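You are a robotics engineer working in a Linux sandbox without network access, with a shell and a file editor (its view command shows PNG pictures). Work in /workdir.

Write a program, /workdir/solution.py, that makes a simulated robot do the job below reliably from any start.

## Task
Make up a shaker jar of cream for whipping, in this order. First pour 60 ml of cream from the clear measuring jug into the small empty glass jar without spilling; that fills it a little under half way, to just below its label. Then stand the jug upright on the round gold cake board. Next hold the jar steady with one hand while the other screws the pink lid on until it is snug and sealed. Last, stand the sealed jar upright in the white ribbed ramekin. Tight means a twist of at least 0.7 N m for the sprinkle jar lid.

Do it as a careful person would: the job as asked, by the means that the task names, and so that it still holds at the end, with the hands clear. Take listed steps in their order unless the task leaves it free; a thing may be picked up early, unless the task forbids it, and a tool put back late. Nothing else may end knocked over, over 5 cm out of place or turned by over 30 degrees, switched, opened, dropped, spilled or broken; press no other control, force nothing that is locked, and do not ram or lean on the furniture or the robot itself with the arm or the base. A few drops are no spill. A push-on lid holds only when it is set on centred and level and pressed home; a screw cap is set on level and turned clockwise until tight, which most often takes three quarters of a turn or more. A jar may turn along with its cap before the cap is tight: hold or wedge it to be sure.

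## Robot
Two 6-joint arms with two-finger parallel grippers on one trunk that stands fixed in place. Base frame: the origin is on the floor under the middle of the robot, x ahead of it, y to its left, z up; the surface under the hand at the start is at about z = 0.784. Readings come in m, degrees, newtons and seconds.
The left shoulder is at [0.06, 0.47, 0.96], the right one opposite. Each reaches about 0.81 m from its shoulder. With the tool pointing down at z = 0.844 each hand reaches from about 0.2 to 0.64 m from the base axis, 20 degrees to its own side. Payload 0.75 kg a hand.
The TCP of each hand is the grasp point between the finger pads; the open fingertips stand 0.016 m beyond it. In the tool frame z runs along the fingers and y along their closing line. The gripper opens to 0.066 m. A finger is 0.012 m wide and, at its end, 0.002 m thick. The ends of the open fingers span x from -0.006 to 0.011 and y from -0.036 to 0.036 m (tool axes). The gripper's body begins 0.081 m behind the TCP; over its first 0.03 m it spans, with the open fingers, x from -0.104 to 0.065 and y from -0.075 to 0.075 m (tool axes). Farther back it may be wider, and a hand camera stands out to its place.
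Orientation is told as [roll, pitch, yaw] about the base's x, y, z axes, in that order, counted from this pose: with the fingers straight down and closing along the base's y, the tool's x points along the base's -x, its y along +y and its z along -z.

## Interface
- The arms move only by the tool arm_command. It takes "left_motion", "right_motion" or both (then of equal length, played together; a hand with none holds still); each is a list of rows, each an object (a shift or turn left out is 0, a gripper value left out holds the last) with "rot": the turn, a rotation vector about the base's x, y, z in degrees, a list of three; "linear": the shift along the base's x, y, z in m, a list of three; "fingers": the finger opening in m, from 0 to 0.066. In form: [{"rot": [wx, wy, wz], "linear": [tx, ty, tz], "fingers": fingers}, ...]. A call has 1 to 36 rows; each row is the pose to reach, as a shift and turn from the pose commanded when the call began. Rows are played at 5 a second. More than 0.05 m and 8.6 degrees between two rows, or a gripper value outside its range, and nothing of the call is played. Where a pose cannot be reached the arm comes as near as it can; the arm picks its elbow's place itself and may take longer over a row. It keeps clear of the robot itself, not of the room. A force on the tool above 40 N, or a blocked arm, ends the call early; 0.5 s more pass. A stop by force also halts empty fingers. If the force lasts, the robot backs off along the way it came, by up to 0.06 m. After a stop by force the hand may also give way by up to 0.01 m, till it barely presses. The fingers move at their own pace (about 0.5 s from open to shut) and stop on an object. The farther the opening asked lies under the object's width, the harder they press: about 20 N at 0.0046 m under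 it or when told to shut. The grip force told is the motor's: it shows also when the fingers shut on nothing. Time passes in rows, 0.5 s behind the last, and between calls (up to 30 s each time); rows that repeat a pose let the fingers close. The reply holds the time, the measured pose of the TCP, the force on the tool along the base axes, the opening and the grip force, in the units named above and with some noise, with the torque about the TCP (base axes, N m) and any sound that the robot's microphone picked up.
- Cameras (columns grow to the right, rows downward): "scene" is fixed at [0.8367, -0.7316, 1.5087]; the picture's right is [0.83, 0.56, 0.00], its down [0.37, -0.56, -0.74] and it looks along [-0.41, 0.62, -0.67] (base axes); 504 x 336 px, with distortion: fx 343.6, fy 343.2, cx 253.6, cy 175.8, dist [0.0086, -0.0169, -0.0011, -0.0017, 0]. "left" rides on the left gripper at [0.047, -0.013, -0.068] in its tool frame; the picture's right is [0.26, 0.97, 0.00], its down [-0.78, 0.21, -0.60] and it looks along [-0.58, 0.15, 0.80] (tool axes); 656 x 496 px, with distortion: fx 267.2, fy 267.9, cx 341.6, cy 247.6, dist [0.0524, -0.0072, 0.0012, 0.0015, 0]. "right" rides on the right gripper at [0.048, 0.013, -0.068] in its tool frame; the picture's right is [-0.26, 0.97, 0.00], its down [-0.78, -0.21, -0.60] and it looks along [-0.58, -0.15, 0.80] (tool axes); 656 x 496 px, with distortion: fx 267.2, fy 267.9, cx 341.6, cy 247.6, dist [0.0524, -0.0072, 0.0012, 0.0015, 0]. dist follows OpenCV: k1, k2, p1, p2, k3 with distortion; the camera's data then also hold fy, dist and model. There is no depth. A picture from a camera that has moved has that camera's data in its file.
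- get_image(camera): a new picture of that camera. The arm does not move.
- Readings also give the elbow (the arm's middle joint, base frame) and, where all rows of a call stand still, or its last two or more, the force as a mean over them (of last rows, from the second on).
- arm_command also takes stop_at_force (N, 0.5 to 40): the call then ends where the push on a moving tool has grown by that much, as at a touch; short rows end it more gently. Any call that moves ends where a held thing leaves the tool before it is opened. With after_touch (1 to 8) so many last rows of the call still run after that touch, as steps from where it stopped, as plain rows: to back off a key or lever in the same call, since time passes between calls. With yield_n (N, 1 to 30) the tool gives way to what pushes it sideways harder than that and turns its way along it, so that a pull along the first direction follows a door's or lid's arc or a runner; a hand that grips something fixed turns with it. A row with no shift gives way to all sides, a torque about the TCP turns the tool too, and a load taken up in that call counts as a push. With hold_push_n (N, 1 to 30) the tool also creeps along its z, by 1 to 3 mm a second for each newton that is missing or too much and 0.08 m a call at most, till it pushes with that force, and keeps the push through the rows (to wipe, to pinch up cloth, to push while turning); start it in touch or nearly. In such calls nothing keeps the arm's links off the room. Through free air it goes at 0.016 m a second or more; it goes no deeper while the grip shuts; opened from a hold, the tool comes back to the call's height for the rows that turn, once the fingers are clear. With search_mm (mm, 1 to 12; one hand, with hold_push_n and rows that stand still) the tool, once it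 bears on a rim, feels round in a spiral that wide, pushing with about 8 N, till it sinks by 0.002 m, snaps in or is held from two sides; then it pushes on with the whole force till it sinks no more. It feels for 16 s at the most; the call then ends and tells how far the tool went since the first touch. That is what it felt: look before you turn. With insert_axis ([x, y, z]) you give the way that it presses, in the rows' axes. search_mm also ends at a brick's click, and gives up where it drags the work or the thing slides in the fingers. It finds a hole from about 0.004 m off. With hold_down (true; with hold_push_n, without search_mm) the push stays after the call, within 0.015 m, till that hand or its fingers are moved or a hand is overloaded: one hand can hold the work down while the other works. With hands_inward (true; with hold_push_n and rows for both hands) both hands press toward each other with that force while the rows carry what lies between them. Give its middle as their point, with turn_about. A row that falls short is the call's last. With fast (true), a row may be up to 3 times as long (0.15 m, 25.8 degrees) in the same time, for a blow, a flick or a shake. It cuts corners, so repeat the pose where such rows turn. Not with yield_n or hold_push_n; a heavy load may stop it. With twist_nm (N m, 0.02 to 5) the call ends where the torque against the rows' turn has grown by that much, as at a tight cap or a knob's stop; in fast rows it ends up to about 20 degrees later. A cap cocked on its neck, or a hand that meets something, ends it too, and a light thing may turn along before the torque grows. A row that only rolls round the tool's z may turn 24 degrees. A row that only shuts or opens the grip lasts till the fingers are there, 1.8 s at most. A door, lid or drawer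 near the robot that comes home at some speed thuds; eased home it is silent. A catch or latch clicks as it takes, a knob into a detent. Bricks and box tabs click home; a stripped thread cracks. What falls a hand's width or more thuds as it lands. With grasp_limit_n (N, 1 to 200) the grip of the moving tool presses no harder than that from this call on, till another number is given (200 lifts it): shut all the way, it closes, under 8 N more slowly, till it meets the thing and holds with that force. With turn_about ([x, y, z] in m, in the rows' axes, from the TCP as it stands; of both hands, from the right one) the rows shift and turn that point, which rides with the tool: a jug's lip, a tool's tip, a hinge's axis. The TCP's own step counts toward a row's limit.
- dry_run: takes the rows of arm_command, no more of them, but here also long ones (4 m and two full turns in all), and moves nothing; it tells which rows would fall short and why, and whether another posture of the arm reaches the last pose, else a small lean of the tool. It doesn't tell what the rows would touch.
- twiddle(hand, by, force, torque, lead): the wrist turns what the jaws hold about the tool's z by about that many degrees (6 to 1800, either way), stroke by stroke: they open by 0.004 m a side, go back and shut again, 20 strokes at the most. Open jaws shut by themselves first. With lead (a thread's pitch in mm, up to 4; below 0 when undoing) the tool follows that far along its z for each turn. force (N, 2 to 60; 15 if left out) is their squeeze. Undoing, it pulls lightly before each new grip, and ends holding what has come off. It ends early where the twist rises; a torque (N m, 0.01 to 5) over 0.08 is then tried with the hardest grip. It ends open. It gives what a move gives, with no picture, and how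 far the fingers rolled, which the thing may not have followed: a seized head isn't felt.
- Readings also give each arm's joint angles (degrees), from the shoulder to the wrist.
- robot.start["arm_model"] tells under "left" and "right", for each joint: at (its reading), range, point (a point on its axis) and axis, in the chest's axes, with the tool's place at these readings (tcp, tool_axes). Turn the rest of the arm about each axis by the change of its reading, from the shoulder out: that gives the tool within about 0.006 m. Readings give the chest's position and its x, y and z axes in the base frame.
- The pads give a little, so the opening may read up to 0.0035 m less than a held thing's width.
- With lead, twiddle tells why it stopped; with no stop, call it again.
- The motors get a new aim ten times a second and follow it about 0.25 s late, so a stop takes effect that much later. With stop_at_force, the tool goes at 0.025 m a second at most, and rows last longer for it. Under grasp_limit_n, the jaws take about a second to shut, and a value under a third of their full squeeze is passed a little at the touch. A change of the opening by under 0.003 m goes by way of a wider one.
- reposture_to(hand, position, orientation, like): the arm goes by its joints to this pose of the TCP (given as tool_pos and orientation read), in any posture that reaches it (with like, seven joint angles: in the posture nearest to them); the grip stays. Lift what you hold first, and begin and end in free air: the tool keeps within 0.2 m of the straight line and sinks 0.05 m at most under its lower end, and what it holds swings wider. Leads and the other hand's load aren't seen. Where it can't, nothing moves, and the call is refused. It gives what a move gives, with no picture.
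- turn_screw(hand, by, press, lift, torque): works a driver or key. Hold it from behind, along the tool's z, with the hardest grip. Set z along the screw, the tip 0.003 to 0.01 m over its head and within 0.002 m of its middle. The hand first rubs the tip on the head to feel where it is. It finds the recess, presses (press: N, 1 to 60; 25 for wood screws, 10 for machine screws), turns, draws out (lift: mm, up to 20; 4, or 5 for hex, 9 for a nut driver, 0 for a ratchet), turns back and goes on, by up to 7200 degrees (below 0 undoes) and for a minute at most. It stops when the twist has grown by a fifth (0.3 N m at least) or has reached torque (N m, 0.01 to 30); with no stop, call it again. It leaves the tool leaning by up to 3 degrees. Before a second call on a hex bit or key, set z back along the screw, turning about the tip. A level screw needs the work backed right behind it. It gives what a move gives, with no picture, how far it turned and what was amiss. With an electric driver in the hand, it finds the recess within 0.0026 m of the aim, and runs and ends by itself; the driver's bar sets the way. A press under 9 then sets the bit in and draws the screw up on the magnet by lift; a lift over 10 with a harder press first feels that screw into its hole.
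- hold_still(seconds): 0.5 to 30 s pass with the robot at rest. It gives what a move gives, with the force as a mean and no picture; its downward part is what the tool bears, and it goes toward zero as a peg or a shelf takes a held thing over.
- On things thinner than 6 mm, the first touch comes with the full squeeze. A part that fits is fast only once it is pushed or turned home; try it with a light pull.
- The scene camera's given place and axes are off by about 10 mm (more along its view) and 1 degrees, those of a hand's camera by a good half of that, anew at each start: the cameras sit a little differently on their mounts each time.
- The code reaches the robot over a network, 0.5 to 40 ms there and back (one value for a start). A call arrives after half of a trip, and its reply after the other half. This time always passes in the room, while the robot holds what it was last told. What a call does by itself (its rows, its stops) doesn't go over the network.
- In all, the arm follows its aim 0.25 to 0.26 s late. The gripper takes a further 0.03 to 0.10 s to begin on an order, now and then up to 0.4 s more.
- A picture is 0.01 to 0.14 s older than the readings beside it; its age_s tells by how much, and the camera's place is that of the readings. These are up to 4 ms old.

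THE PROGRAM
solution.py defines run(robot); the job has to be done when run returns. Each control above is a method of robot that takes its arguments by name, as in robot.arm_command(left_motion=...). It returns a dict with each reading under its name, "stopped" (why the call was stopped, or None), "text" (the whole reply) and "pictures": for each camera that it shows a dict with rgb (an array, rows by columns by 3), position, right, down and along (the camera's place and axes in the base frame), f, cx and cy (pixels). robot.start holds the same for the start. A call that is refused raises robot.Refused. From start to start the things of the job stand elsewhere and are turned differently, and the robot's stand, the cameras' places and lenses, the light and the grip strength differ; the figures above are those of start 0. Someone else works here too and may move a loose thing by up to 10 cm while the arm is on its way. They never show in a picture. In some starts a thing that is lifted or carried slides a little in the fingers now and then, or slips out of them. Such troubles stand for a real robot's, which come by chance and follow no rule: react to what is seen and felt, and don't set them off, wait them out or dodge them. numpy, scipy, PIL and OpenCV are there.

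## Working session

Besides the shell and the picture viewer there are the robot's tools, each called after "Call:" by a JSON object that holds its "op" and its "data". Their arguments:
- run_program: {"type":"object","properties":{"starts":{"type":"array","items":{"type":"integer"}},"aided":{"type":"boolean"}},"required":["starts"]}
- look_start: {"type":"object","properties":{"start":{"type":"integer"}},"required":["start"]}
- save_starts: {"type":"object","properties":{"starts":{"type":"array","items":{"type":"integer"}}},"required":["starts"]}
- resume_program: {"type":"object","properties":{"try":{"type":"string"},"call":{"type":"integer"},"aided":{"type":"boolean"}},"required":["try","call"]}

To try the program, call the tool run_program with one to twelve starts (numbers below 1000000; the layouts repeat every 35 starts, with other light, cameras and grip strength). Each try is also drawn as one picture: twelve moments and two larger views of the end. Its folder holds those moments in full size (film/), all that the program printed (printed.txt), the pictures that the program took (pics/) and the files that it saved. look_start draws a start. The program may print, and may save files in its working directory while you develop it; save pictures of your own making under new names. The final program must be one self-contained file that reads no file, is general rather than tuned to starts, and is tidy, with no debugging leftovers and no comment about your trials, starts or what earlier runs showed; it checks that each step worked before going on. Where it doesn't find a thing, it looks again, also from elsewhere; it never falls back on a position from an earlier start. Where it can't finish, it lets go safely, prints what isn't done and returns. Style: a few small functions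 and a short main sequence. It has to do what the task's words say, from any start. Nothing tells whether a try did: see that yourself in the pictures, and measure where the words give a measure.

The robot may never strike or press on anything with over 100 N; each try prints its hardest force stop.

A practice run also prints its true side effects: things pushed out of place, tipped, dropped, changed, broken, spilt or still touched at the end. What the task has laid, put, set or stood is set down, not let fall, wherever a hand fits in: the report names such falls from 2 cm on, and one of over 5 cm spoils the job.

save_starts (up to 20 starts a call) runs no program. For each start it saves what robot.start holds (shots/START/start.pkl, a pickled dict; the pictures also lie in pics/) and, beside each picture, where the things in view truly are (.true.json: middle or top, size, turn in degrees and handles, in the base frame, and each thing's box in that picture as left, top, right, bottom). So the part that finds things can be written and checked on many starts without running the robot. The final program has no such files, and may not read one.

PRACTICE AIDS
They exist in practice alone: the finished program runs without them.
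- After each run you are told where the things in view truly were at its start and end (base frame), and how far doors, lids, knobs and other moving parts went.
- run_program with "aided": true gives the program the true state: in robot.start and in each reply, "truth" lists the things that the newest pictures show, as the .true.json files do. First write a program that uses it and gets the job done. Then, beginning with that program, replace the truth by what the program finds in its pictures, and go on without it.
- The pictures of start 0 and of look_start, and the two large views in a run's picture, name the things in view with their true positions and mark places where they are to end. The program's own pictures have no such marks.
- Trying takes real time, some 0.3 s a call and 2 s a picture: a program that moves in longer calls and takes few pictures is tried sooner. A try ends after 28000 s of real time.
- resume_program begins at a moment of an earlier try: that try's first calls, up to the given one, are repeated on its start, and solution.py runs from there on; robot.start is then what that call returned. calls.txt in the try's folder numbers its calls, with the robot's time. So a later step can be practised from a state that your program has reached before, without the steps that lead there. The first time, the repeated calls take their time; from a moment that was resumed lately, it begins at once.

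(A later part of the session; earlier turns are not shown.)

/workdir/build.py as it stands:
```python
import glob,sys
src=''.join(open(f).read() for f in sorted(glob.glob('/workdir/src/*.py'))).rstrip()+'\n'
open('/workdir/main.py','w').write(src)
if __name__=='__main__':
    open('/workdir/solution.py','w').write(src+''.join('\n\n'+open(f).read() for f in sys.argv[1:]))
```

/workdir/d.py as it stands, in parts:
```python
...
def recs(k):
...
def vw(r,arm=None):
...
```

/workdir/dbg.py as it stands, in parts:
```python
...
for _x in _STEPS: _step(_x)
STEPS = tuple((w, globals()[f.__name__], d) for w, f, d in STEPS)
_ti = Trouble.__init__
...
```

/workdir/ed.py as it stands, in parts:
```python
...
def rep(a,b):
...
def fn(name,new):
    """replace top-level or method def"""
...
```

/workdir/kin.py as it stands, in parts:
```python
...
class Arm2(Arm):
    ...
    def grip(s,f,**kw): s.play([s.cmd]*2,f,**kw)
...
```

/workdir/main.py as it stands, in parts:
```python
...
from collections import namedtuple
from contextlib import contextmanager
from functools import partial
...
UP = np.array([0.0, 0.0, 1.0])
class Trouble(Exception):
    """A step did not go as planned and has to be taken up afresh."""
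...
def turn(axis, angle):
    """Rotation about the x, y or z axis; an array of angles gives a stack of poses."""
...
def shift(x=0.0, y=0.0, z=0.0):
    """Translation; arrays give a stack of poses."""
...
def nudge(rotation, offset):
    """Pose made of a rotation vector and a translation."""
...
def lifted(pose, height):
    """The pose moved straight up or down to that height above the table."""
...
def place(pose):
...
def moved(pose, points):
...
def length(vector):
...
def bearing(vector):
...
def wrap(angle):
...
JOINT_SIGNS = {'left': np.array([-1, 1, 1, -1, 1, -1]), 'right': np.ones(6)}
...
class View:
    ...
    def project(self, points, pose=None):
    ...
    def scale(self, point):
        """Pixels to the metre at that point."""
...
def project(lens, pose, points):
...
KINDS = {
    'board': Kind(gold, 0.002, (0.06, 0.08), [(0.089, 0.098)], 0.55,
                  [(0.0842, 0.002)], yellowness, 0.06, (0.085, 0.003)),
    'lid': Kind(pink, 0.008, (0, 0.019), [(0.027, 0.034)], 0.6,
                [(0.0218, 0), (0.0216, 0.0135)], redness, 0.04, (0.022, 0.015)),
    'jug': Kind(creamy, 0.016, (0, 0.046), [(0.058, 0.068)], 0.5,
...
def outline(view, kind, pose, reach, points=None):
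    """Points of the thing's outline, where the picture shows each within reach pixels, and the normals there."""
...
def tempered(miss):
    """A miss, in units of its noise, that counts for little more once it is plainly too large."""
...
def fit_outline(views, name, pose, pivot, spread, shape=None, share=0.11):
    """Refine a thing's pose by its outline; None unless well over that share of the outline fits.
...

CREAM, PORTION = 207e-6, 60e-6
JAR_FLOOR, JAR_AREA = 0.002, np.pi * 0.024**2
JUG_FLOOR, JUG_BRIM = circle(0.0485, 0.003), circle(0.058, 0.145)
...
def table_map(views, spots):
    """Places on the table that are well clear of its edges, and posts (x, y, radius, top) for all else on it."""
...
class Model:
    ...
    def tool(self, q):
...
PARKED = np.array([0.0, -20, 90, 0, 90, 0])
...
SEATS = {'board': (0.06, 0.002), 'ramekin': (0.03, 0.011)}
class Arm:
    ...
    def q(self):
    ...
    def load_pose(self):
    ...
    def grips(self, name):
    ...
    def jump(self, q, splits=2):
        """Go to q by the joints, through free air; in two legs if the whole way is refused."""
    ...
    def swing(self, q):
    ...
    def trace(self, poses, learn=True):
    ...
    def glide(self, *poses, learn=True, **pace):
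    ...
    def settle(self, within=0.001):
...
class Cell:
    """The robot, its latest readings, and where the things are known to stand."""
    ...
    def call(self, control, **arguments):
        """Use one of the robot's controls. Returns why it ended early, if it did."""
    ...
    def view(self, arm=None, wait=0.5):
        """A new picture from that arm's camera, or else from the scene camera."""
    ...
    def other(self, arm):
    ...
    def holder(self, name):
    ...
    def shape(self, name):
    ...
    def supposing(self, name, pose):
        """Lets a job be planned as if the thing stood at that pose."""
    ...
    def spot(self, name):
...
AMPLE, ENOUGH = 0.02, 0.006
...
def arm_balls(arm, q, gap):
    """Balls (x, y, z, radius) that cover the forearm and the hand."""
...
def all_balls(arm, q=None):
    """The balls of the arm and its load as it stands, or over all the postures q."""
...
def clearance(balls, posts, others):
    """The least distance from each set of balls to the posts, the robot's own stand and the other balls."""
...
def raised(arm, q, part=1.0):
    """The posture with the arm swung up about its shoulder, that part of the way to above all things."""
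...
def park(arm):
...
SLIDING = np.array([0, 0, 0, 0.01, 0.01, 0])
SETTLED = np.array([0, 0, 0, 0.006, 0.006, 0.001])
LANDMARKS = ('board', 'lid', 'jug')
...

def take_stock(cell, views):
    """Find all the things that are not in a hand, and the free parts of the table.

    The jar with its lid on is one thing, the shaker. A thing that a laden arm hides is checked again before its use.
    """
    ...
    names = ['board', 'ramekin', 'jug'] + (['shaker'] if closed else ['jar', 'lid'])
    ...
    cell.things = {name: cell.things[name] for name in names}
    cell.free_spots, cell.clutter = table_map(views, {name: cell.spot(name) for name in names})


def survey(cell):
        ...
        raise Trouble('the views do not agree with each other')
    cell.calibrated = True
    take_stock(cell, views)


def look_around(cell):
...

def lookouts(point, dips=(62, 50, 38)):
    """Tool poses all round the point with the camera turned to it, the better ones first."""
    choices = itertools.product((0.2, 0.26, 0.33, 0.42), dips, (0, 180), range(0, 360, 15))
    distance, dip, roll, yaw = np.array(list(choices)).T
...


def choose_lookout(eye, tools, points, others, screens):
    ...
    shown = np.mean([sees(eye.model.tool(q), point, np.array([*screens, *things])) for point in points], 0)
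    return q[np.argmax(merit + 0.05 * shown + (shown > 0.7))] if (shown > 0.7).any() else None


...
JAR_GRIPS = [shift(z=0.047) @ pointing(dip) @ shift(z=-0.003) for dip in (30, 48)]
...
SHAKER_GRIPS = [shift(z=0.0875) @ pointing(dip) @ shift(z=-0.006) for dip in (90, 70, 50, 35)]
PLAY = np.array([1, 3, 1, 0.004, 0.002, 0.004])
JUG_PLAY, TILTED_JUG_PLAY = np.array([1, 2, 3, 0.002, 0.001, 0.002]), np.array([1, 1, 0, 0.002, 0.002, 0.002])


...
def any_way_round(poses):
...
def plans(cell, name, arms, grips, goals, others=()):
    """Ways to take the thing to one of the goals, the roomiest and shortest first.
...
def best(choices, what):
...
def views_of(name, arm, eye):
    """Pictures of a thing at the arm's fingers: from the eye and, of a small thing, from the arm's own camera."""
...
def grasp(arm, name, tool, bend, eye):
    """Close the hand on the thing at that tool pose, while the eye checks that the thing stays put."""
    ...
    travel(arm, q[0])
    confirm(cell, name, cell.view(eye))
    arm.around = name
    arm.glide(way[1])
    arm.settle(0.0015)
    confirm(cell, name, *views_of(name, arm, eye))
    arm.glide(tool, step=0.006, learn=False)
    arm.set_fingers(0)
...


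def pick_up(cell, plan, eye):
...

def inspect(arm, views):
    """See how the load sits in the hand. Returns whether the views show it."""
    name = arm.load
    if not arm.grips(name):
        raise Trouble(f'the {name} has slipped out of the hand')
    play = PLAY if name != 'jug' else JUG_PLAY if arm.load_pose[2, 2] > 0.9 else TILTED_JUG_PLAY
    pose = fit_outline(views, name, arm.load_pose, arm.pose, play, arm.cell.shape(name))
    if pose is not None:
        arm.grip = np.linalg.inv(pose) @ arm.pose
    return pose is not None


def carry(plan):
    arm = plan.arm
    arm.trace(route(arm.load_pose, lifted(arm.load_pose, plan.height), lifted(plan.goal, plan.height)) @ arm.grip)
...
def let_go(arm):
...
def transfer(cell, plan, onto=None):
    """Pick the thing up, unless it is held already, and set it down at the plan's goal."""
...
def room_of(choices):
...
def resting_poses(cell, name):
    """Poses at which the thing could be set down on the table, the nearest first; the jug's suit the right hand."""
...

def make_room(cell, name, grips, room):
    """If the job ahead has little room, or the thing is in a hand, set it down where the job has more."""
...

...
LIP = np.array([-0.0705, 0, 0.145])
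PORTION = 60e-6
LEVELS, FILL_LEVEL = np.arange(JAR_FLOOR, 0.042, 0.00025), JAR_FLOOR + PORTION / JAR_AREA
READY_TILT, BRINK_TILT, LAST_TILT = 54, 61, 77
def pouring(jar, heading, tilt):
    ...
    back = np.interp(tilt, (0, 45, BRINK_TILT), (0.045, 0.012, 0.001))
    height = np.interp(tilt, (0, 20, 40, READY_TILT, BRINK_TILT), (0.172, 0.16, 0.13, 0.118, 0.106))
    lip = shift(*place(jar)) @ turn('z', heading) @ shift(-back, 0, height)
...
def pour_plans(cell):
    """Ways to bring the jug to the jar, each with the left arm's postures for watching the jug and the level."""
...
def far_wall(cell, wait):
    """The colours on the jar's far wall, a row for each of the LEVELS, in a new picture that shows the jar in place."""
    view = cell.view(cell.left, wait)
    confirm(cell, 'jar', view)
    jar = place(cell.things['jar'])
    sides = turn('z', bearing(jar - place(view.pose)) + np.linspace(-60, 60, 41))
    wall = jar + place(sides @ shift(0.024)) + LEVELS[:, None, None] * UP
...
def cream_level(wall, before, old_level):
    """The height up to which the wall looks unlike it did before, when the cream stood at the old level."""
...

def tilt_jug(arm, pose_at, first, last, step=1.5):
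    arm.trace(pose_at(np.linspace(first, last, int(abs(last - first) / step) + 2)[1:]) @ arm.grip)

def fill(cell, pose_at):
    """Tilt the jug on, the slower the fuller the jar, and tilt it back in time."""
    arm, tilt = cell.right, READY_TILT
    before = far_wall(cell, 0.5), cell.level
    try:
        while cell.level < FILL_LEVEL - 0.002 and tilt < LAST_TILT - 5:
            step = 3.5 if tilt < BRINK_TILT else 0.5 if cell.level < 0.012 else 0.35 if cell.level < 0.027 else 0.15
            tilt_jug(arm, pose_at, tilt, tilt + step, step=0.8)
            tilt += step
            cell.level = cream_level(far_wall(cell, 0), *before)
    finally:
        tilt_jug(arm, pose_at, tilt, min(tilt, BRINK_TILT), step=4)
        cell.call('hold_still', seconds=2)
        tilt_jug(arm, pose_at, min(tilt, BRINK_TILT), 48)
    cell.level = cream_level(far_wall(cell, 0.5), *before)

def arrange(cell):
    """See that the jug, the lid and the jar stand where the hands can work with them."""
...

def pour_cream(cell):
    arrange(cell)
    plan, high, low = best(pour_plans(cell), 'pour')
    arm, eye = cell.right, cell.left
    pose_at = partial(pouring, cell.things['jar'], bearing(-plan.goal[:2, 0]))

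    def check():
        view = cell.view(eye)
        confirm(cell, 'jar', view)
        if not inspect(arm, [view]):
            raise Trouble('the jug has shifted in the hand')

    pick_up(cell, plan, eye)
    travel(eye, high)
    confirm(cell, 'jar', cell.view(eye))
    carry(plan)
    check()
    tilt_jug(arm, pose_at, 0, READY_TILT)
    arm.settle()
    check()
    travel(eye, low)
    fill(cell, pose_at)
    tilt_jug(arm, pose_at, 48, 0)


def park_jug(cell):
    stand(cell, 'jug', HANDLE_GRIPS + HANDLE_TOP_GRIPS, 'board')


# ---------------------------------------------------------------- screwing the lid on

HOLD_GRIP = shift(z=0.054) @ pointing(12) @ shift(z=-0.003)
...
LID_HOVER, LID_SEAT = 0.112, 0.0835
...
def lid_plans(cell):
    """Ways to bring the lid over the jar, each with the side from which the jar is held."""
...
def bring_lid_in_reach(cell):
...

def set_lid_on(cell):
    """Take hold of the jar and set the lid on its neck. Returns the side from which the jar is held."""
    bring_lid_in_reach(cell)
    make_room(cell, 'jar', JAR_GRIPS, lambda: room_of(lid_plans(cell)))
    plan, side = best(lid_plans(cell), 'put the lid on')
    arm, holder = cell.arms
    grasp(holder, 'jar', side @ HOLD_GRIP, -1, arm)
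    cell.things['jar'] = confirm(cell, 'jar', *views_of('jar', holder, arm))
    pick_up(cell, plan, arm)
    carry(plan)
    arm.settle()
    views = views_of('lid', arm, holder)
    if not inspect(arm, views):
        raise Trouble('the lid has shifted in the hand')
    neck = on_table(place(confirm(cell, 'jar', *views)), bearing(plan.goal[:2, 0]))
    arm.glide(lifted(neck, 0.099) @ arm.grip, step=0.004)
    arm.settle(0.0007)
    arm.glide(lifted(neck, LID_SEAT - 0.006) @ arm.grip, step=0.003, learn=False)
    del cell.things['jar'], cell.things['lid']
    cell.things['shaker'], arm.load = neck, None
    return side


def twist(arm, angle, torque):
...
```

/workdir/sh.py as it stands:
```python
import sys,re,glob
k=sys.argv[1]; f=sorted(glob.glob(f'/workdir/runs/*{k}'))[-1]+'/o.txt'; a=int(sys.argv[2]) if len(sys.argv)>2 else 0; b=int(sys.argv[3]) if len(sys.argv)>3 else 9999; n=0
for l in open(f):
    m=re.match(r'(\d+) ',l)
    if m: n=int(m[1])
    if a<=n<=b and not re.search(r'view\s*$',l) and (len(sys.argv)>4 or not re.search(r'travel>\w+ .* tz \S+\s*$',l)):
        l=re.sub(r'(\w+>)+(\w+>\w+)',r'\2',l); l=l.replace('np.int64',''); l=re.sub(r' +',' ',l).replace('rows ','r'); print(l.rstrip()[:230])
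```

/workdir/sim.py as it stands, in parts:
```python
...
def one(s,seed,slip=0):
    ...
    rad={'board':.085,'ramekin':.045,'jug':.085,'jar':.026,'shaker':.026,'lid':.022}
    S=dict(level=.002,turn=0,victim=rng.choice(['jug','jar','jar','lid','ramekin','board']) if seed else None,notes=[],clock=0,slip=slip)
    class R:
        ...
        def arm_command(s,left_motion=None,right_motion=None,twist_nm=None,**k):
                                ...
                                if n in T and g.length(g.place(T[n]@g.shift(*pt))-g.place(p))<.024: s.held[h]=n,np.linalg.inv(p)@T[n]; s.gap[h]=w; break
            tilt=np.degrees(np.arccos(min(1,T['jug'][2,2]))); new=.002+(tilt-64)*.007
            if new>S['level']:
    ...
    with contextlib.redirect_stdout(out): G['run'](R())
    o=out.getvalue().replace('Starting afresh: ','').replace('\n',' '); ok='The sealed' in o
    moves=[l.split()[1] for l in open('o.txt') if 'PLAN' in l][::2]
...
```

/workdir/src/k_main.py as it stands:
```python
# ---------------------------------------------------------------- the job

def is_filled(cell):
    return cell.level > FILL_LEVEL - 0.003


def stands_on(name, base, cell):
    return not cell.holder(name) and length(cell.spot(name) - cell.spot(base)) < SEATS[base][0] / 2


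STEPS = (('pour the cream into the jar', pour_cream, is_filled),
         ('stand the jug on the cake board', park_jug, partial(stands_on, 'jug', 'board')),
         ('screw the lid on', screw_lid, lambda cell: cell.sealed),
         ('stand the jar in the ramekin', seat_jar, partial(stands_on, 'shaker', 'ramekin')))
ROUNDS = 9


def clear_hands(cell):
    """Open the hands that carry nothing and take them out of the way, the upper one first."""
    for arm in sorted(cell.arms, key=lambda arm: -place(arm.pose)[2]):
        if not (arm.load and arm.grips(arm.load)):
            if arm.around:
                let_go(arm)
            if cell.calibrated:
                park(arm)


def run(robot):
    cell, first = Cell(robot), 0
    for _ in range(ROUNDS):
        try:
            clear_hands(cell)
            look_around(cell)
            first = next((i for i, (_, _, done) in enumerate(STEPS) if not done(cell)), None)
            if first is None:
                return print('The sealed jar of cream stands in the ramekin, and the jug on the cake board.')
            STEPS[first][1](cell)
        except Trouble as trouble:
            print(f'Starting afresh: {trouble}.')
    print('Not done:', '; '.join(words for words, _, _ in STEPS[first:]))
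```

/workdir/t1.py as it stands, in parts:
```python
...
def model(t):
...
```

```bash
cd /workdir && cat > t18.py <<'E'
from d import *
np.set_printoptions(precision=1)
def fit2(views,name,pose,pivot,spread,shape,stages):
    kind, x = KINDS[name], np.zeros(6); held = np.linalg.inv(pivot) @ pose
    posed=lambda x: pivot @ nudge(*np.split(x * spread, 2)) @ held
    misses=lambda x: np.concatenate([np.sum((view.project(moved(posed(x), points)) - pixels) * normals, 1) for view, (points, pixels, normals) in zip(views, edges)])
    for slack, noise in stages:
        points = shape(posed(x)) if shape else None
        edges = [outline(view, kind, posed(x), int(slack * view.scale(place(pose))) + 2, points) for view in views]
        x = least_squares(lambda x: np.r_[tempered(misses(x) / noise), 2 * x / noise], x, ftol=1e-4).x
    return posed(x),int(np.sum(np.abs(misses(x)) < 1.5)),len(misses(x)),x*spread
S0=((0.008, 4), (0.005, 2.5), (0.003, 1.5), (0.002, 1)); S1=((0.016,8),)+S0
for k in sorted(glob.glob('runs/01[79]*')):
    k=k[5:]; R=recs(k)
    for r in R:
        a=r['arms']['right']
        if a['load']=='jug' and 'pick_up>views_of' in r['tag']:
            v=vw(r); t=r['truth']['jug']; nom=a['pose']@np.linalg.inv(a['grip']); sh=partial(cream_points,r['cream'])
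            e=lambda p:f"{(place(p@shift(.0147,0,.0725))-t[:3])*1e3} y{wrap(bearing(p[:2,0])-t[3]):.1f} t{np.degrees(np.arccos(min(1,p[2,2]))):.1f}"
            print(k,r['n'],'tilt',t[4],'nom',e(nom))
            for sp,st in((JUG_PLAY,S0),(np.array([1,1,3,.008,.001,.002]),S1)):
                p,n,m,x=fit2([v],'jug',nom,a['pose'],sp,sh,st); print('       ',e(p),n,m,x*[1,1,1,1e3,1e3,1e3])
E
python t18.py
```

```text
017_start0 88 tilt 6 nom [ 1.5 -2.7 10.8] y1.0 t0.2
        [2.8 2.2 3.6] y0.2 t3.8 89 89 [-0.6 -3.9  0.8 -1.1  0.   3.1]
        [3.6 3.9 3.7] y0.4 t1.7 85 90 [-1.2 -1.4  0.6 -5.4  0.   5.6]
017_start0 197 tilt 3 nom [ 1.2 -0.5  2.3] y0.6 t0.4
        [2.7 0.9 2.5] y0.2 t1.5 92 92 [ 0.5  0.3 -1.1 -1.8 -0.5  1.3]
        [2.4 0.8 2.8] y0.3 t1.8 92 92 [ 0.4 -0.1 -1.4 -2.6 -0.1  1. ]
017_start11 147 tilt 2 nom [ 1.  -0.6  2.2] y0.5 t0.1
        [2.2 1.7 4.5] y0.1 t0.8 92 92 [ 0.5  0.6 -0.6 -3.2 -1.4  1.6]
        [1.8 1.4 5.5] y0.2 t1.5 92 92 [ 0.4 -0.1 -1.6 -5.6 -0.5  1.1]
017_start2 87 tilt 1 nom [ 1.2 -4.7  1.2] y0.1 t0.3
        [ 1.6 -3.2  1.1] y0.7 t0.4 67 67 [-0.2 -0.1 -0.7 -1.3 -0.1 -0. ]
        [ 1.8 -2.4  1.5] y0.9 t0.1 67 67 [-0.   0.2 -0.8 -2.4 -0.1 -0. ]
017_start2 304 tilt 3 nom [-1.2 -4.6  3.4] y0.6 t0.4
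        [ 1.2 -3.5  1.2] y0.6 t3.7 92 92 [ 0.3  0.2 -3.3 -2.3 -1.   1.1]
        [ 0.9 -3.6  1.7] y0.6 t4.3 92 92 [ 0.3 -0.1 -3.9 -3.9 -0.4  0.8]
017_start27 90 tilt 2 nom [4.3 4.1 2.7] y0.7 t0.1
        [5.4 4.4 1.5] y0.6 t1.4 91 92 [ 0.2  0.1 -1.4 -0.8 -0.3  0.6]
        [5.3 4.5 1.7] y0.6 t1.5 90 92 [ 0.2 -0.1 -1.5 -1.2 -0.2  0.5]
017_start34 92 tilt 2 nom [ 2.4 -9.2  2.9] y-0.0 t0.2
        [ 2.  -4.7 -1.1] y0.9 t2.7 89 92 [-1.1 -0.7  2.3  0.1  0.5  2.8]
        [ 2.1 -4.5 -1.3] y1.0 t2.5 89 92 [-1.2 -0.4  2.3  0.5  0.5  3. ]
017_start6 144 tilt 3 nom [ 3.6 -2.5  2.3] y-0.5 t0.2
        [ 5.4 -2.6 -0.1] y-0.3 t2.8 92 92 [ 0.1  0.6 -2.7 -1.3 -0.7  0.5]
        [ 5.2 -2.9  0.1] y-0.2 t3.0 92 92 [-0.   0.2 -3.  -2.  -0.4  0.1]
019_start0 90 tilt 6 nom [ 1.2 -3.6  7.8] y1.1 t0.4
        [4.  1.8 3.7] y0.7 t3.8 91 91 [-0.2 -3.5  0.3 -2.8  0.   0.4]
        [4.8 3.7 3.9] y1.0 t1.2 86 92 [-0.9 -0.7  0.  -7.5 -0.   3.2]
019_start0 200 tilt 2 nom [ 1.1 -1.4  4.3] y0.0 t0.2
        [ 2.4 -0.3  3.6] y-0.2 t1.4 92 92 [ 0.4 -0.  -1.3 -1.2 -0.4  1. ]
        [ 2.3 -0.3  3.7] y-0.2 t1.6 92 92 [ 0.4 -0.1 -1.5 -1.7 -0.1  0.9]
019_start0 333 tilt 1 nom [ 1.6  0.2 12.6] y0.2 t0.2
        [1.  0.2 3.9] y0.5 t3.1 87 92 [-0.1 -2.8 -1.6  5.9  1.3 -0.3]
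        [1.8 0.7 1.7] y-0.1 t0.7 92 92 [ 0.4 -0.1 -0.6 10.   0.   0.9]
019_start11 145 tilt 2 nom [-0.3 -0.4  2.3] y-0.2 t0.6
        [1.  1.2 4.6] y-0.4 t1.6 92 92 [ 0.3  0.9 -0.6 -3.  -1.4  1.2]
        [0.7 0.8 5.6] y-0.2 t2.1 92 92 [ 0.1 -0.  -1.6 -5.6 -0.5  0.5]
019_start27 87 tilt 3 nom [4.5 5.8 3.9] y1.0 t0.3
        [5.3 5.1 2.5] y1.2 t2.1 90 92 [ 0.   0.9 -1.7 -0.8 -0.3  0.2]
        [5.  4.7 2.4] y1.4 t2.1 91 92 [-0.2  0.3 -1.9 -1.  -0.1 -0.4]
019_start34 93 tilt 3 nom [ 2.7 -7.7  4.8] y0.0 t0.4
        [ 2.2 -4.4 -0.1] y0.6 t2.9 90 92 [-0.8 -1.   2.3  1.1  0.2  2. ]
        [ 2.1 -4.2 -0.6] y0.8 t2.4 89 92 [-0.9 -0.2  1.9  2.3  0.6  2.5]
019_start6 144 tilt 3 nom [ 3.3 -2.3  4.3] y-0.5 t0.2
        [ 5.3 -2.7  0.1] y-0.2 t3.7 89 92 [ 0.   0.4 -3.5 -0.6 -0.6  0.3]
        [ 5.2 -2.9  0.2] y-0.1 t3.8 89 92 [-0.   0.1 -3.6 -0.9 -0.4  0.1]
019_start6 309 tilt 3 nom [ 3.9 -3.   4. ] y-0.4 t0.6
        [ 5.5 -2.7 -0.2] y-0.2 t3.5 92 92 [ 0.1 -0.2 -2.9  0.1 -0.3  0.5]
        [ 5.5 -2.5 -0.2] y-0.3 t3.5 92 92 [ 0.2 -0.  -2.9  0.1 -0.4  0.6]
```

```bash
cd /workdir && cat > e1.py <<'E'
from ed import *
# --- B: map the table in the survey only
rep("""    \"\"\"Find all the things that are not in a hand, and the free parts of the table.
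""","""    \"\"\"Find all the things that are not in a hand.
""")
rep("""    cell.free_spots, cell.clutter = table_map(views, {name: cell.spot(name) for name in names})
""","")
rep("""    cell.calibrated = True
    take_stock(cell, views)
""","""    take_stock(cell, views)
    cell.free_spots, cell.clutter = table_map(views, {name: cell.spot(name) for name in cell.things})
    cell.calibrated = True
""")
# --- C: confirm across the line of sight
rep("SETTLED = np.array([0, 0, 0, 0.006, 0.006, 0.001])","ACROSS = np.array([0, 0, 0, 0.002, 0.006, 0.006])")
fn('confirm','''
def confirm(cell, name, view):
    """Make sure that the thing still stands where it is known to. Returns the place at which the view shows it."""
    known = cell.things[name]
    sight = place(known) + KINDS[name].height * UP - place(view.pose)
    axes = turn('z', bearing(sight)) @ turn('y', np.degrees(np.arcsin(-sight[2] / length(sight))))
    pose = fit_outline([view], name, known, axes, ACROSS, cell.shape(name))
    if pose is None or length(place(pose) - place(known)) > 0.007:
        raise Trouble(f'the {name} is not where it was')
    return place(pose)
''')
rep("""    confirm(cell, name, *views_of(name, arm, eye))
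""","""    confirm(cell, name, cell.view(eye))
""")
rep("""    confirm(cell, 'jar', view)
    jar = place(cell.things['jar'])
""","""    jar = confirm(cell, 'jar', view)
""")
rep("PORTION = 60e-6\nLEVELS","LEVELS")
rep("JAR_FLOOR, JAR_AREA = 0.002, np.pi * 0.024**2","JAR_FLOOR, JAR_AREA = 0.003, np.pi * 0.0242**2")
rep("CREAM, PORTION = 207e-6, 60e-6","CREAM, PORTION = 205e-6, 60e-6")
# --- J: play of the jug in its own axes
rep("""PLAY = np.array([1, 3, 1, 0.004, 0.002, 0.004])
JUG_PLAY, TILTED_JUG_PLAY = np.array([1, 2, 3, 0.002, 0.001, 0.002]), np.array([1, 1, 0, 0.002, 0.002, 0.002])
""","""PLAY = np.array([0.5, 3, 0.5, 0.004, 0.0005, 0.005])
JUG_PLAY, TILTED_JUG_PLAY = np.array([1, 3, 1, 0.002, 0.002, 0.005]), np.array([1, 0, 1, 0.002, 0.002, 0.004])
""")
fn('inspect','''
def inspect(arm, views):
    """See how the load sits in the hand. Returns whether the views show it."""
    name, pivot, play = arm.load, arm.pose, PLAY
    if not arm.grips(name):
        raise Trouble(f'the {name} has slipped out of the hand')
    if name == 'jug':
        pivot[:3, :3] = arm.load_pose[:3, :3]
        play = JUG_PLAY if pivot[2, 2] > 0.9 else TILTED_JUG_PLAY
    pose = fit_outline(views, name, arm.load_pose, pivot, play, arm.cell.shape(name))
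    if pose is not None:
        arm.grip = np.linalg.inv(pose) @ arm.pose
    return pose is not None
''')
# --- A, E: travel
fn('travel','''
def free_way(arm, q):
    """The postures by way of which the arm gets from above its place to above the posture q, or None."""
    here, there = raised(arm, arm.q), raised(arm, q)
    folded = [np.r_[posture[0], PARKED[1:3], posture[3:]] for posture in (here, there)]
    aside = [np.r_[-25 * JOINT_SIGNS[arm.side][0], posture[1:]] for posture in folded]
    choices = [[there], [*folded, there], [PARKED, there], [folded[0], *aside, folded[1], there]]
    posts, others = arm.cell.posts(), all_balls(arm.cell.other(arm))

    def room(stops):
        postures = np.concatenate([np.linspace(a, b, 15)[1:] for a, b in zip([here] + stops, stops)])
        return min(clearance(arm_balls(arm, postures, arm.gap), posts, others).min(), AMPLE)

    stops = max(choices, key=room)
    return stops if room(stops) > min(0, room([here]) - 0.005) else None


def travel(arm, q):
    """Bring the hand to the posture q by way of the air above all things. It may turn over, so it must hold no cream."""
    stops = free_way(arm, q) if arm.load in (None, 'lid') else None
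    if stops is None:
        raise Trouble(f'no free way for the {arm.side} arm')
    if length(raised(arm, arm.q) - arm.q) > 3:
        arm.swing(raised(arm, arm.q))
    for stop in stops:
        arm.jump(stop)
    if length(stops[-1] - q) > 0:
        arm.swing(q)
''')
rep("itertools.product((0.2, 0.26, 0.33, 0.42), dips,","itertools.product((0.2, 0.26, 0.33, 0.42, 0.52), dips,")
rep("def lookouts(point, dips=(62, 50, 38)):","def lookouts(point, dips=(62, 50, 38, 28)):")
rep("""    return q[np.argmax(merit + 0.05 * shown + (shown > 0.7))] if (shown > 0.7).any() else None
""","""    ranked = [q[i] for i in np.argsort(-merit - 0.05 * shown) if shown[i] > 0.7]
    return next((posture for posture in ranked[:30] if free_way(eye, posture)), None)
""")
fn('make_room','''
def make_room(cell, name, grips=(), room=lambda: AMPLE):
    """If the job ahead has little room, or the thing is in a hand, set it down where the job has more."""
    for wanted in (0.014, 0.008, -np.inf):
        if not cell.holder(name) and room() > 0.75 * wanted:
            return
        for pose in resting_poses(cell, name):
            with cell.supposing(name, pose):
                better = room() > wanted
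            goals = pose[None] if name == 'jug' and wanted > 0 else any_way_round(pose)
            if better and (plan := next(plans(cell, name, cell.arms, grips, goals), None)):
                transfer(cell, plan)
                return look_around(cell)
    raise Trouble(f'no place to set the {name} down')
''')
fn('pour_cream','''
def pour_cream(cell):
    arm, eye = cell.right, cell.left
    if not (arm.load == 'jug' and abs(arm.grip[2, 2]) < 0.5 and any(pour_plans(cell))):
        arrange(cell)
    plan, high, low = best(pour_plans(cell), 'pour')
    pose_at = partial(pouring, cell.things['jar'], bearing(-plan.goal[:2, 0]))

    def check():
        view = cell.view(eye)
        confirm(cell, 'jar', view)
        if not inspect(arm, [view]):
            raise Trouble('the jug has shifted in the hand')

    if not arm.load:
        pick_up(cell, plan, eye)
    travel(eye, high)
    confirm(cell, 'jar', cell.view(eye))
    carry(plan)
    check()
    try:
        tilt_jug(arm, pose_at, READY_TILT)
        arm.settle()
        check()
        travel(eye, low)
        fill(cell, pose_at)
    finally:
        if arm.grips('jug'):
            tilt_jug(arm, pose_at, 0)
''')
fn('tilt_jug','''
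def jug_tilt(arm):
    return np.degrees(np.arccos(min(arm.model.tool(arm.aim)[2, :3] @ arm.grip[2, :3], 1)))


def tilt_jug(arm, pose_at, tilt, step=1.5):
    first = jug_tilt(arm)
    arm.trace(pose_at(np.linspace(first, tilt, int(abs(tilt - first) / step) + 2)[1:]) @ arm.grip)
''')
fn('fill','''
def fill(cell, pose_at):
    """Tilt the jug on, the slower the fuller the jar, and tilt it back in time."""
    arm = cell.right
    before = far_wall(cell, 0.5), cell.level
    try:
        while cell.level < FILL_LEVEL - 0.002 and (tilt := jug_tilt(arm)) < LAST_TILT - 5:
            step = 3.5 if tilt < BRINK_TILT - 1 else 0.5 if cell.level < 0.012 else 0.35 if cell.level < 0.027 else 0.15
            tilt_jug(arm, pose_at, tilt + step, step=0.8)
            cell.level = cream_level(far_wall(cell, 0), *before)
    finally:
        tilt_jug(arm, pose_at, min(jug_tilt(arm), BRINK_TILT), step=4)
        cell.call('hold_still', seconds=2)
    cell.level = cream_level(far_wall(cell, 0.5), *before)
''')
rep("(0.172, 0.16, 0.13, 0.118, 0.106)","(0.172, 0.16, 0.13, 0.118, 0.109)")
E
python e1.py; python sh.py 019_start6 175 262 | grep -v "FIT jar" | cut -c1-170 | tail -60
```

```text
 LEVEL 2.0
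182 233.3 r fill>tilt_jug r4 p [448.4 22.8 234.9] q6 -54 gap 4.3 22N tz -0.01 ~jug(431.0,18.6,154.0 y-30.3 t64.8) jug(424,22,153 y-31 t64)
 LEVEL 2.0
184 234.7 r fill>tilt_jug r4 p [447.7 23.3 235.3] q6 -54 gap 4.3 23N tz 0.11 ~jug(431.3,18.3,154.3 y-29.9 t65.6) jug(425,22,153 y-31 t65)
 LEVEL 2.0
186 236.2 r fill>tilt_jug r4 p [446.7 25.3 235.2] q6 -55 gap 4.3 23N tz 0.00 ~jug(430.4,19.8,154.1 y-29.3 t66.0) jug(424,23,153 y-30 t65)
 LEVEL 2.0
188 237.6 r fill>tilt_jug r4 p [446.9 24.7 237.4] q6 -56 gap 4.3 23N tz 0.08 ~jug(431.6,19.6,156.1 y-30.7 t66.4) jug(425,23,155 y-32 t65)
 LEVEL 2.0
190 239.2 r fill>tilt_jug r4 p [445.1 26.1 236.7] q6 -57 gap 4.3 23N tz 0.08 ~jug(430.3,20.3,155.3 y-30.3 t67.0) jug(424,24,154 y-31 t66)
 LEVEL 4.5
192 240.6 r fill>tilt_jug r4 p [443.3 26.4 237.1] q6 -57 gap 4.3 23N tz -0.04 ~jug(429.1,19.8,155.7 y-29.4 t67.6) jug(423,23,155 y-31 t67)
 LEVEL 9.0
194 242.2 r fill>tilt_jug r4 p [442.2 27.1 238.4] q6 -58 gap 4.3 23N tz -0.02 ~jug(428.4,20.4,156.9 y-29.7 t67.9) jug(422,24,156 y-31 t67)
 LEVEL 12.5
196 243.6 r fill>tilt_jug r4 p [442.5 26.9 240. ] q6 -59 gap 4.3 23N tz 0.05 ~jug(429.3,19.7,158.5 y-29.3 t68.4) jug(423,23,157 y-31 t68)
 LEVEL 15.5
198 245.0 r fill>tilt_jug r4 p [442. 27.3 241.5] q6 -60 gap 4.3 23N tz -0.03 ~jug(429.6,20.4,159.9 y-30.8 t68.9) jug(423,24,159 y-32 t68)
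 LEVEL 19.3
200 246.4 r fill>tilt_jug r4 p [440.1 28.5 243.6] q6 -60 gap 4.3 23N tz -0.01 ~jug(427.9,21.1,161.9 y-30.2 t69.2) jug(421,24,161 y-32 t68)
 LEVEL 23.3
202 247.9 r fill>tilt_jug r4 p [440.1 28.3 242.9] q6 -61 gap 4.3 23N tz 0.04 ~jug(428.0,20.8,161.2 y-30.3 t69.3) jug(421,24,160 y-32 t68)
 LEVEL 25.3
204 249.3 r fill>tilt_jug r4 p [439.3 28.8 243.3] q6 -61 gap 4.3 23N tz -0.04 ~jug(427.8,21.3,161.6 y-30.5 t69.6) jug(421,24,161 y-32 t69)
 LEVEL 28.3
206 250.7 r fill>tilt_jug r4 p [439.5 28.6 243.2] q6 -61 gap 4.3 22N tz 0.07 ~jug(428.0,21.1,161.5 y-30.6 t69.6)
 LEVEL 30.0
208 252.2 r fill>tilt_jug r4 p [436.6 30.3 242.5] q6 -61 gap 4.3 23N tz -0.01 ~jug(425.7,21.8,160.8 y-29.3 t70.2) jug(419,25,160 y-31 t69)
 LEVEL 31.3
210 253.6 r fill>tilt_jug r4 p [438.8 28.9 244.2] q6 -62 gap 4.3 23N tz -0.02 ~jug(428.0,20.9,162.4 y-30.4 t70.2) jug(422,24,161 y-32 t69)
211 None l far_wall>view jug(421,24,161 y-32 t69)
 LEVEL 33.3
212 255.4 r fill>tilt_jug r6 p [454. 19.4 227.8] q6 -49 gap 4.3 23N tz 0.04 ~jug(432.4,17.6,147.8 y-30.1 t61.3) jug(425,21,147 y-31 t60)
213 257.9 pour_cream>fill jug(426,21,147 y-31 t60)
214 260.9 r fill>tilt_jug r12 p [486.6 2.8 213.9] q6 -29 gap 4.3 23N tz 0.15 ~jug(449.8,10.1,140.1 y-30.4 t48.2) jug(442,14,140 y-31 t47)
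 LEVEL 33.5
217 269.9 r pour_cream>tilt_jug r36 p [527.7 -22.8 119.8] q6 26 gap 4.3 23N tz 0.01 ~jug(453.2,4.8,96.3 y-29.6 t0.8) jug(446,9,98 y-30 t0)
218 273.7 l travel>swing r16 p [311.1 158.8 285.4] q6 -8 gap 65.5 0N tz 0.24 jug(447,9,99 y-30 t0)
STEP look_around real 695s
220 278.5 l travel>jump r0 p [285.6 345.6 344.1] q6 22 gap 65.5 0N tz 0.14 jug(447,9,100 y-30 t0)
223 281.1 l travel>jump r0 p [262.9 182.2 435.3] q6 3 gap 65.5 0N tz -0.04 jug(447,8,100 y-30 t0)
224 282.2 tour>view jug(448,8,100 y-30 t0)
235 294.8 l travel>jump r0 p [288.4 162.2 407. ] q6 -149 gap 65.5 0N tz -0.04 jug(448,8,101 y-30 t0)
 FIT board (267, 270) [0. 0. 0. 0. 0.5 0. ] ~board(530.1,-130.9,0.0 y0.0 t0.0)
 FIT ramekin (486, 496) [ 0. 0. 0. 1.3 -0.9 0. ] ~ramekin(564.3,100.8,23.0 y0.0 t0.0)
 FIT lid (551, 551) [0. 0. 0. 1.3 1.1 0. ] ~lid(421.6,199.9,7.5 y0.0 t0.0)
 STOCK ~board(530.1,-130.9,0.0 y0.0 t0.0) ~ramekin(564.3,100.8,23.0 y0.0 t0.0) ~jug(297.8,-106.2,72.5 y-7.5 t0.0) ~jar(342.7,70.0,46.5 y0.0 t0.0) ~lid(421.6,199.9,7.5 y0.
 TRUE {'jug': (0.448, 0.008, 0.885, -30.0, 0), 'jar': (0.336, 0.073, 0.83, -134.0, 0), 'board': (0.525, -0.127, 0.785, -34.0, 0), 'ramekin': (0.558, 0.105, 0.807, 123.0, 
TROUBLE no way to move the jug @ stand>best
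STEP look_around real 760s
239 301.8 l travel>jump r0 p [334.6 320.9 369. ] q6 23 gap 65.5 0N tz -0.08 jug(448,8,101 y-30 t1)
 FIT shaker (26, 37) [ 0. 0. 0. -2.3 -10.1 0. ] NONE
 FIT board (269, 269) [ 0. 0. 0. 0. -0.2 0. ] ~board(530.1,-131.1,0.0 y0.0 t0.0)
 FIT ramekin (500, 511) [ 0. 0. 0. 1.1 -1.5 0. ] ~ramekin(564.4,100.8,23.0 y0.0 t0.0)
 FIT lid (518, 519) [0. 0. 0. 1. 1.3 0. ] ~lid(421.6,200.2,7.5 y0.0 t0.0)
 STOCK ~board(530.1,-131.1,0.0 y0.0 t0.0) ~ramekin(564.4,100.8,23.0 y0.0 t0.0) ~jug(297.8,-106.2,72.5 y-7.5 t0.0) ~jar(342.7,70.3,46.5 y0.0 t0.0) ~lid(421.6,200.2,7.5 y0.
 TRUE {'jug': (0.448, 0.008, 0.885, -30.0, 1), 'jar': (0.336, 0.073, 0.83, -134.0, 0), 'board': (0.525, -0.127, 0.785, -34.0, 0), 'ramekin': (0.558, 0.105, 0.807, 123.0, 
 PLAN jug right -1 [] [443.7 11.9]->[ 283.3 -104.3] turn 29 h120 r15
260 334.0 r transfer>carry r28 p [373.7 -94.2 217.5] q6 45 gap 4.3 23N tz 0.33 ~jug(295.1,-105.6,194.0 y-0.8 t0.6) jug(289,-105,196 y-1 t1)
 FIT jug (41, 42) [1.1 1.6 2.8 1.5 1. 2.3] ~jug(292.9,-102.3,196.5 y-2.1 t2.6)
```

```bash
cd /workdir && cat > e1.py <<'E'
from ed import *
fn('set_lid_on','''
def set_lid_on(cell):
    """Take hold of the jar and set the lid on its neck. Returns the side from which the jar is held."""
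    bring_lid_in_reach(cell)
    make_room(cell, 'jar', JAR_GRIPS, lambda: room_of(lid_plans(cell)))
    plan, side = best(lid_plans(cell), 'put the lid on')
    arm, holder = cell.arms
    grasp(holder, 'jar', side @ HOLD_GRIP, -1, arm)
    neck = lifted(plan.goal, 0)
    neck = fit_outline([cell.view(arm)], 'jar', neck, neck, SLIDING)
    if neck is None:
        raise Trouble('the jar is not where it was')
    pick_up(cell, plan, arm)
    carry(plan)
    arm.settle()
    inspect(arm, [cell.view(arm)])
    arm.glide(lifted(neck, 0.099) @ arm.grip, step=0.004)
    arm.settle(0.0007)
    arm.glide(lifted(neck, LID_SEAT - 0.006) @ arm.grip, step=0.003, learn=False)
    del cell.things['jar'], cell.things['lid']
    cell.things['shaker'], arm.load = neck, None
    return side
''')
open('/workdir/src/k_main.py','w').write('''# ---------------------------------------------------------------- the job

def is_filled(cell):
    return cell.level > FILL_LEVEL - 0.003


def stands_on(name, base, cell):
    return not cell.holder(name) and length(cell.spot(name) - cell.spot(base)) < SEATS[base][0] / 2


Step = namedtuple('Step', 'words load do done')
STEPS = (Step('pour the cream into the jar', 'jug', pour_cream, is_filled),
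         Step('stand the jug on the cake board', 'jug', park_jug, partial(stands_on, 'jug', 'board')),
         Step('screw the lid on', None, screw_lid, lambda cell: cell.sealed),
         Step('stand the jar in the ramekin', 'shaker', seat_jar, partial(stands_on, 'shaker', 'ramekin')))
ROUNDS = 14


def clear_hands(cell):
    """Open the hands that carry nothing and take them out of the way, the upper one first."""
    for arm in sorted(cell.arms, key=lambda arm: -place(arm.pose)[2]):
        if arm.around and not (arm.load and arm.grips(arm.load)):
            let_go(arm)
        if cell.calibrated and arm.load in (None, 'lid'):
            park(arm)


def set_loads_down(cell, but=None):
    for name in {arm.load for arm in cell.arms} - {None, but}:
        make_room(cell, name)


def give_up(cell, steps):
    for tidy in (clear_hands, set_loads_down):
        with suppress(Trouble):
            tidy(cell)
    print('Not done:', '; '.join(step.words for step in steps))


def run(robot):
    cell, steps, sure = Cell(robot), STEPS, False
    for _ in range(ROUNDS):
        try:
            if not sure:
                clear_hands(cell)
                look_around(cell)
            steps = list(itertools.dropwhile(lambda step: step.done(cell), STEPS))
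            if not steps:
                return print('The sealed jar of cream stands in the ramekin, and the jug on the cake board.')
            set_loads_down(cell, but=steps[0].load)
            steps[0].do(cell)
            sure = cell.holder('jug')
        except Trouble as trouble:
            print(f'Looking again: {trouble}.')
            sure = False
    give_up(cell, steps)
''')
rep("from contextlib import contextmanager","from contextlib import contextmanager, suppress")
rep("STEPS = tuple((w, globals()[f.__name__], d) for w, f, d in STEPS)","STEPS = tuple(s._replace(do=globals()[s.do.__name__]) for s in STEPS)")
E
python e1.py; sed -i "s/Starting afresh: /Looking again: /; s/S=dict(level=.002/S=dict(level=.003/; s/new=.002+/new=.003+/" sim.py; python build.py dbg.py; time python sim.py 0 "range(35)" v | cut -c1-260
```

```text
BAD 0 72 1s   the level, the hand camera underneath."""                   ^^^^^^^^^^^^^^^^^   File "solution.py", line 68, in <lambda> AttributeError: 'list' object has no attribute 'round'. Did you mean: 'count'?  {'board': [0.68, -0.23], 'ramekin': [0.61, 0.
BAD 1 72 1s   the level, the hand camera underneath."""                   ^^^^^^^^^^^^^^^^^   File "solution.py", line 68, in <lambda> AttributeError: 'list' object has no attribute 'round'. Did you mean: 'count'?  {'board': [0.63, -0.19], 'ramekin': [0.55, 0.
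BAD 2 72 1s   the level, the hand camera underneath."""                   ^^^^^^^^^^^^^^^^^   File "solution.py", line 68, in <lambda> AttributeError: 'list' object has no attribute 'round'. Did you mean: 'count'?  {'board': [0.46, -0.16], 'ramekin': [0.41, 0.
BAD 3 72 1s   the level, the hand camera underneath."""                   ^^^^^^^^^^^^^^^^^   File "solution.py", line 68, in <lambda> AttributeError: 'list' object has no attribute 'round'. Did you mean: 'count'?  {'board': [0.69, -0.14], 'ramekin': [0.53, 0.
BAD 4 72 1s   the level, the hand camera underneath."""                   ^^^^^^^^^^^^^^^^^   File "solution.py", line 68, in <lambda> AttributeError: 'list' object has no attribute 'round'. Did you mean: 'count'?  {'board': [0.52, -0.31], 'ramekin': [0.43, 0.
BAD 5 72 1s   the level, the hand camera underneath."""                   ^^^^^^^^^^^^^^^^^   File "solution.py", line 68, in <lambda> AttributeError: 'list' object has no attribute 'round'. Did you mean: 'count'?  {'board': [0.61, -0.18], 'ramekin': [0.62, 0.
BAD 6 72 1s   the level, the hand camera underneath."""                   ^^^^^^^^^^^^^^^^^   File "solution.py", line 68, in <lambda> AttributeError: 'list' object has no attribute 'round'. Did you mean: 'count'?  {'board': [0.52, -0.13], 'ramekin': [0.56, 0.
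BAD 7 72 1s   the level, the hand camera underneath."""                   ^^^^^^^^^^^^^^^^^   File "solution.py", line 68, in <lambda> AttributeError: 'list' object has no attribute 'round'. Did you mean: 'count'?  {'board': [0.55, -0.2], 'ramekin': [0.38, 0.0
BAD 8 72 1s   the level, the hand camera underneath."""                   ^^^^^^^^^^^^^^^^^   File "solution.py", line 68, in <lambda> AttributeError: 'list' object has no attribute 'round'. Did you mean: 'count'?  {'board': [0.5, -0.11], 'ramekin': [0.47, 0.0
BAD 9 72 1s   the level, the hand camera underneath."""                   ^^^^^^^^^^^^^^^^^   File "solution.py", line 68, in <lambda> AttributeError: 'list' object has no attribute 'round'. Did you mean: 'count'?  {'board': [0.6, -0.37], 'ramekin': [0.57, 0.0
BAD 10 72 1s   the level, the hand camera underneath."""                   ^^^^^^^^^^^^^^^^^   File "solution.py", line 68, in <lambda> AttributeError: 'list' object has no attribute 'round'. Did you mean: 'count'?  {'board': [0.68, -0.28], 'ramekin': [0.52, -
BAD 11 72 1s   the level, the hand camera underneath."""                   ^^^^^^^^^^^^^^^^^   File "solution.py", line 68, in <lambda> AttributeError: 'list' object has no attribute 'round'. Did you mean: 'count'?  {'board': [0.6, -0.1], 'ramekin': [0.59, 0.2
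BAD 12 72 1s   the level, the hand camera underneath."""                   ^^^^^^^^^^^^^^^^^   File "solution.py", line 68, in <lambda> AttributeError: 'list' object has no attribute 'round'. Did you mean: 'count'?  {'board': [0.57, -0.34], 'ramekin': [0.56, 0
BAD 13 72 1s   the level, the hand camera underneath."""                   ^^^^^^^^^^^^^^^^^   File "solution.py", line 68, in <lambda> AttributeError: 'list' object has no attribute 'round'. Did you mean: 'count'?  {'board': [0.6, -0.22], 'ramekin': [0.61, 0.
BAD 14 72 1s   the level, the hand camera underneath."""                   ^^^^^^^^^^^^^^^^^   File "solution.py", line 68, in <lambda> AttributeError: 'list' object has no attribute 'round'. Did you mean: 'count'?  {'board': [0.64, -0.11], 'ramekin': [0.64, 0
BAD 15 72 1s   the level, the hand camera underneath."""                   ^^^^^^^^^^^^^^^^^   File "solution.py", line 68, in <lambda> AttributeError: 'list' object has no attribute 'round'. Did you mean: 'count'?  {'board': [0.62, -0.32], 'ramekin': [0.55, -
BAD 16 72 1s   the level, the hand camera underneath."""                   ^^^^^^^^^^^^^^^^^   File "solution.py", line 68, in <lambda> AttributeError: 'list' object has no attribute 'round'. Did you mean: 'count'?  {'board': [0.65, -0.23], 'ramekin': [0.61, 0
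BAD 17 72 1s   the level, the hand camera underneath."""                   ^^^^^^^^^^^^^^^^^   File "solution.py", line 68, in <lambda> AttributeError: 'list' object has no attribute 'round'. Did you mean: 'count'?  {'board': [0.7, -0.3], 'ramekin': [0.6, 0.02
BAD 18 72 1s   the level, the hand camera underneath."""                   ^^^^^^^^^^^^^^^^^   File "solution.py", line 68, in <lambda> AttributeError: 'list' object has no attribute 'round'. Did you mean: 'count'?  {'board': [0.64, -0.13], 'ramekin': [0.64, 0
BAD 19 72 1s   the level, the hand camera underneath."""                   ^^^^^^^^^^^^^^^^^   File "solution.py", line 68, in <lambda> AttributeError: 'list' object has no attribute 'round'. Did you mean: 'count'?  {'board': [0.61, -0.2], 'ramekin': [0.43, 0.
BAD 20 72 1s   the level, the hand camera underneath."""                   ^^^^^^^^^^^^^^^^^   File "solution.py", line 68, in <lambda> AttributeError: 'list' object has no attribute 'round'. Did you mean: 'count'?  {'board': [0.55, -0.24], 'ramekin': [0.54, -
BAD 21 72 1s   the level, the hand camera underneath."""                   ^^^^^^^^^^^^^^^^^   File "solution.py", line 68, in <lambda> AttributeError: 'list' object has no attribute 'round'. Did you mean: 'count'?  {'board': [0.67, -0.32], 'ramekin': [0.56, 0
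BAD 22 72 1s   the level, the hand camera underneath."""                   ^^^^^^^^^^^^^^^^^   File "solution.py", line 68, in <lambda> AttributeError: 'list' object has no attribute 'round'. Did you mean: 'count'?  {'board': [0.58, -0.25], 'ramekin': [0.49, -
BAD 23 72 1s   the level, the hand camera underneath."""                   ^^^^^^^^^^^^^^^^^   File "solution.py", line 68, in <lambda> AttributeError: 'list' object has no attribute 'round'. Did you mean: 'count'?  {'board': [0.66, -0.11], 'ramekin': [0.61, 0
BAD 24 72 1s   the level, the hand camera underneath."""                   ^^^^^^^^^^^^^^^^^   File "solution.py", line 68, in <lambda> AttributeError: 'list' object has no attribute 'round'. Did you mean: 'count'?  {'board': [0.71, -0.28], 'ramekin': [0.62, -
BAD 25 72 1s   the level, the hand camera underneath."""                   ^^^^^^^^^^^^^^^^^   File "solution.py", line 68, in <lambda> AttributeError: 'list' object has no attribute 'round'. Did you mean: 'count'?  {'board': [0.6, -0.21], 'ramekin': [0.55, 0.
BAD 26 72 1s   the level, the hand camera underneath."""                   ^^^^^^^^^^^^^^^^^   File "solution.py", line 68, in <lambda> AttributeError: 'list' object has no attribute 'round'. Did you mean: 'count'?  {'board': [0.47, -0.15], 'ramekin': [0.53, 0
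BAD 27 72 1s   the level, the hand camera underneath."""                   ^^^^^^^^^^^^^^^^^   File "solution.py", line 68, in <lambda> AttributeError: 'list' object has no attribute 'round'. Did you mean: 'count'?  {'board': [0.7, -0.18], 'ramekin': [0.6, 0.1
BAD 28 72 1s   the level, the hand camera underneath."""                   ^^^^^^^^^^^^^^^^^   File "solution.py", line 68, in <lambda> AttributeError: 'list' object has no attribute 'round'. Did you mean: 'count'?  {'board': [0.67, -0.3], 'ramekin': [0.54, 0.
BAD 29 72 1s   the level, the hand camera underneath."""                   ^^^^^^^^^^^^^^^^^   File "solution.py", line 68, in <lambda> AttributeError: 'list' object has no attribute 'round'. Did you mean: 'count'?  {'board': [0.72, -0.26], 'ramekin': [0.6, -0
BAD 30 72 1s   the level, the hand camera underneath."""                   ^^^^^^^^^^^^^^^^^   File "solution.py", line 68, in <lambda> AttributeError: 'list' object has no attribute 'round'. Did you mean: 'count'?  {'board': [0.64, -0.15], 'ramekin': [0.51, 0
BAD 31 72 1s   the level, the hand camera underneath."""                   ^^^^^^^^^^^^^^^^^   File "solution.py", line 68, in <lambda> AttributeError: 'list' object has no attribute 'round'. Did you mean: 'count'?  {'board': [0.52, -0.23], 'ramekin': [0.48, 0
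BAD 32 72 1s   the level, the hand camera underneath."""                   ^^^^^^^^^^^^^^^^^   File "solution.py", line 68, in <lambda> AttributeError: 'list' object has no attribute 'round'. Did you mean: 'count'?  {'board': [0.62, -0.35], 'ramekin': [0.54, -
BAD 33 72 1s   the level, the hand camera underneath."""                   ^^^^^^^^^^^^^^^^^   File "solution.py", line 68, in <lambda> AttributeError: 'list' object has no attribute 'round'. Did you mean: 'count'?  {'board': [0.65, -0.26], 'ramekin': [0.49, 0
BAD 34 72 1s   the level, the hand camera underneath."""                   ^^^^^^^^^^^^^^^^^   File "solution.py", line 68, in <lambda> AttributeError: 'list' object has no attribute 'round'. Did you mean: 'count'?  {'board': [0.62, -0.23], 'ramekin': [0.56, 0
0 of 35
real	0m10.993s
user	0m19.571s
sys	0m1.567s
```

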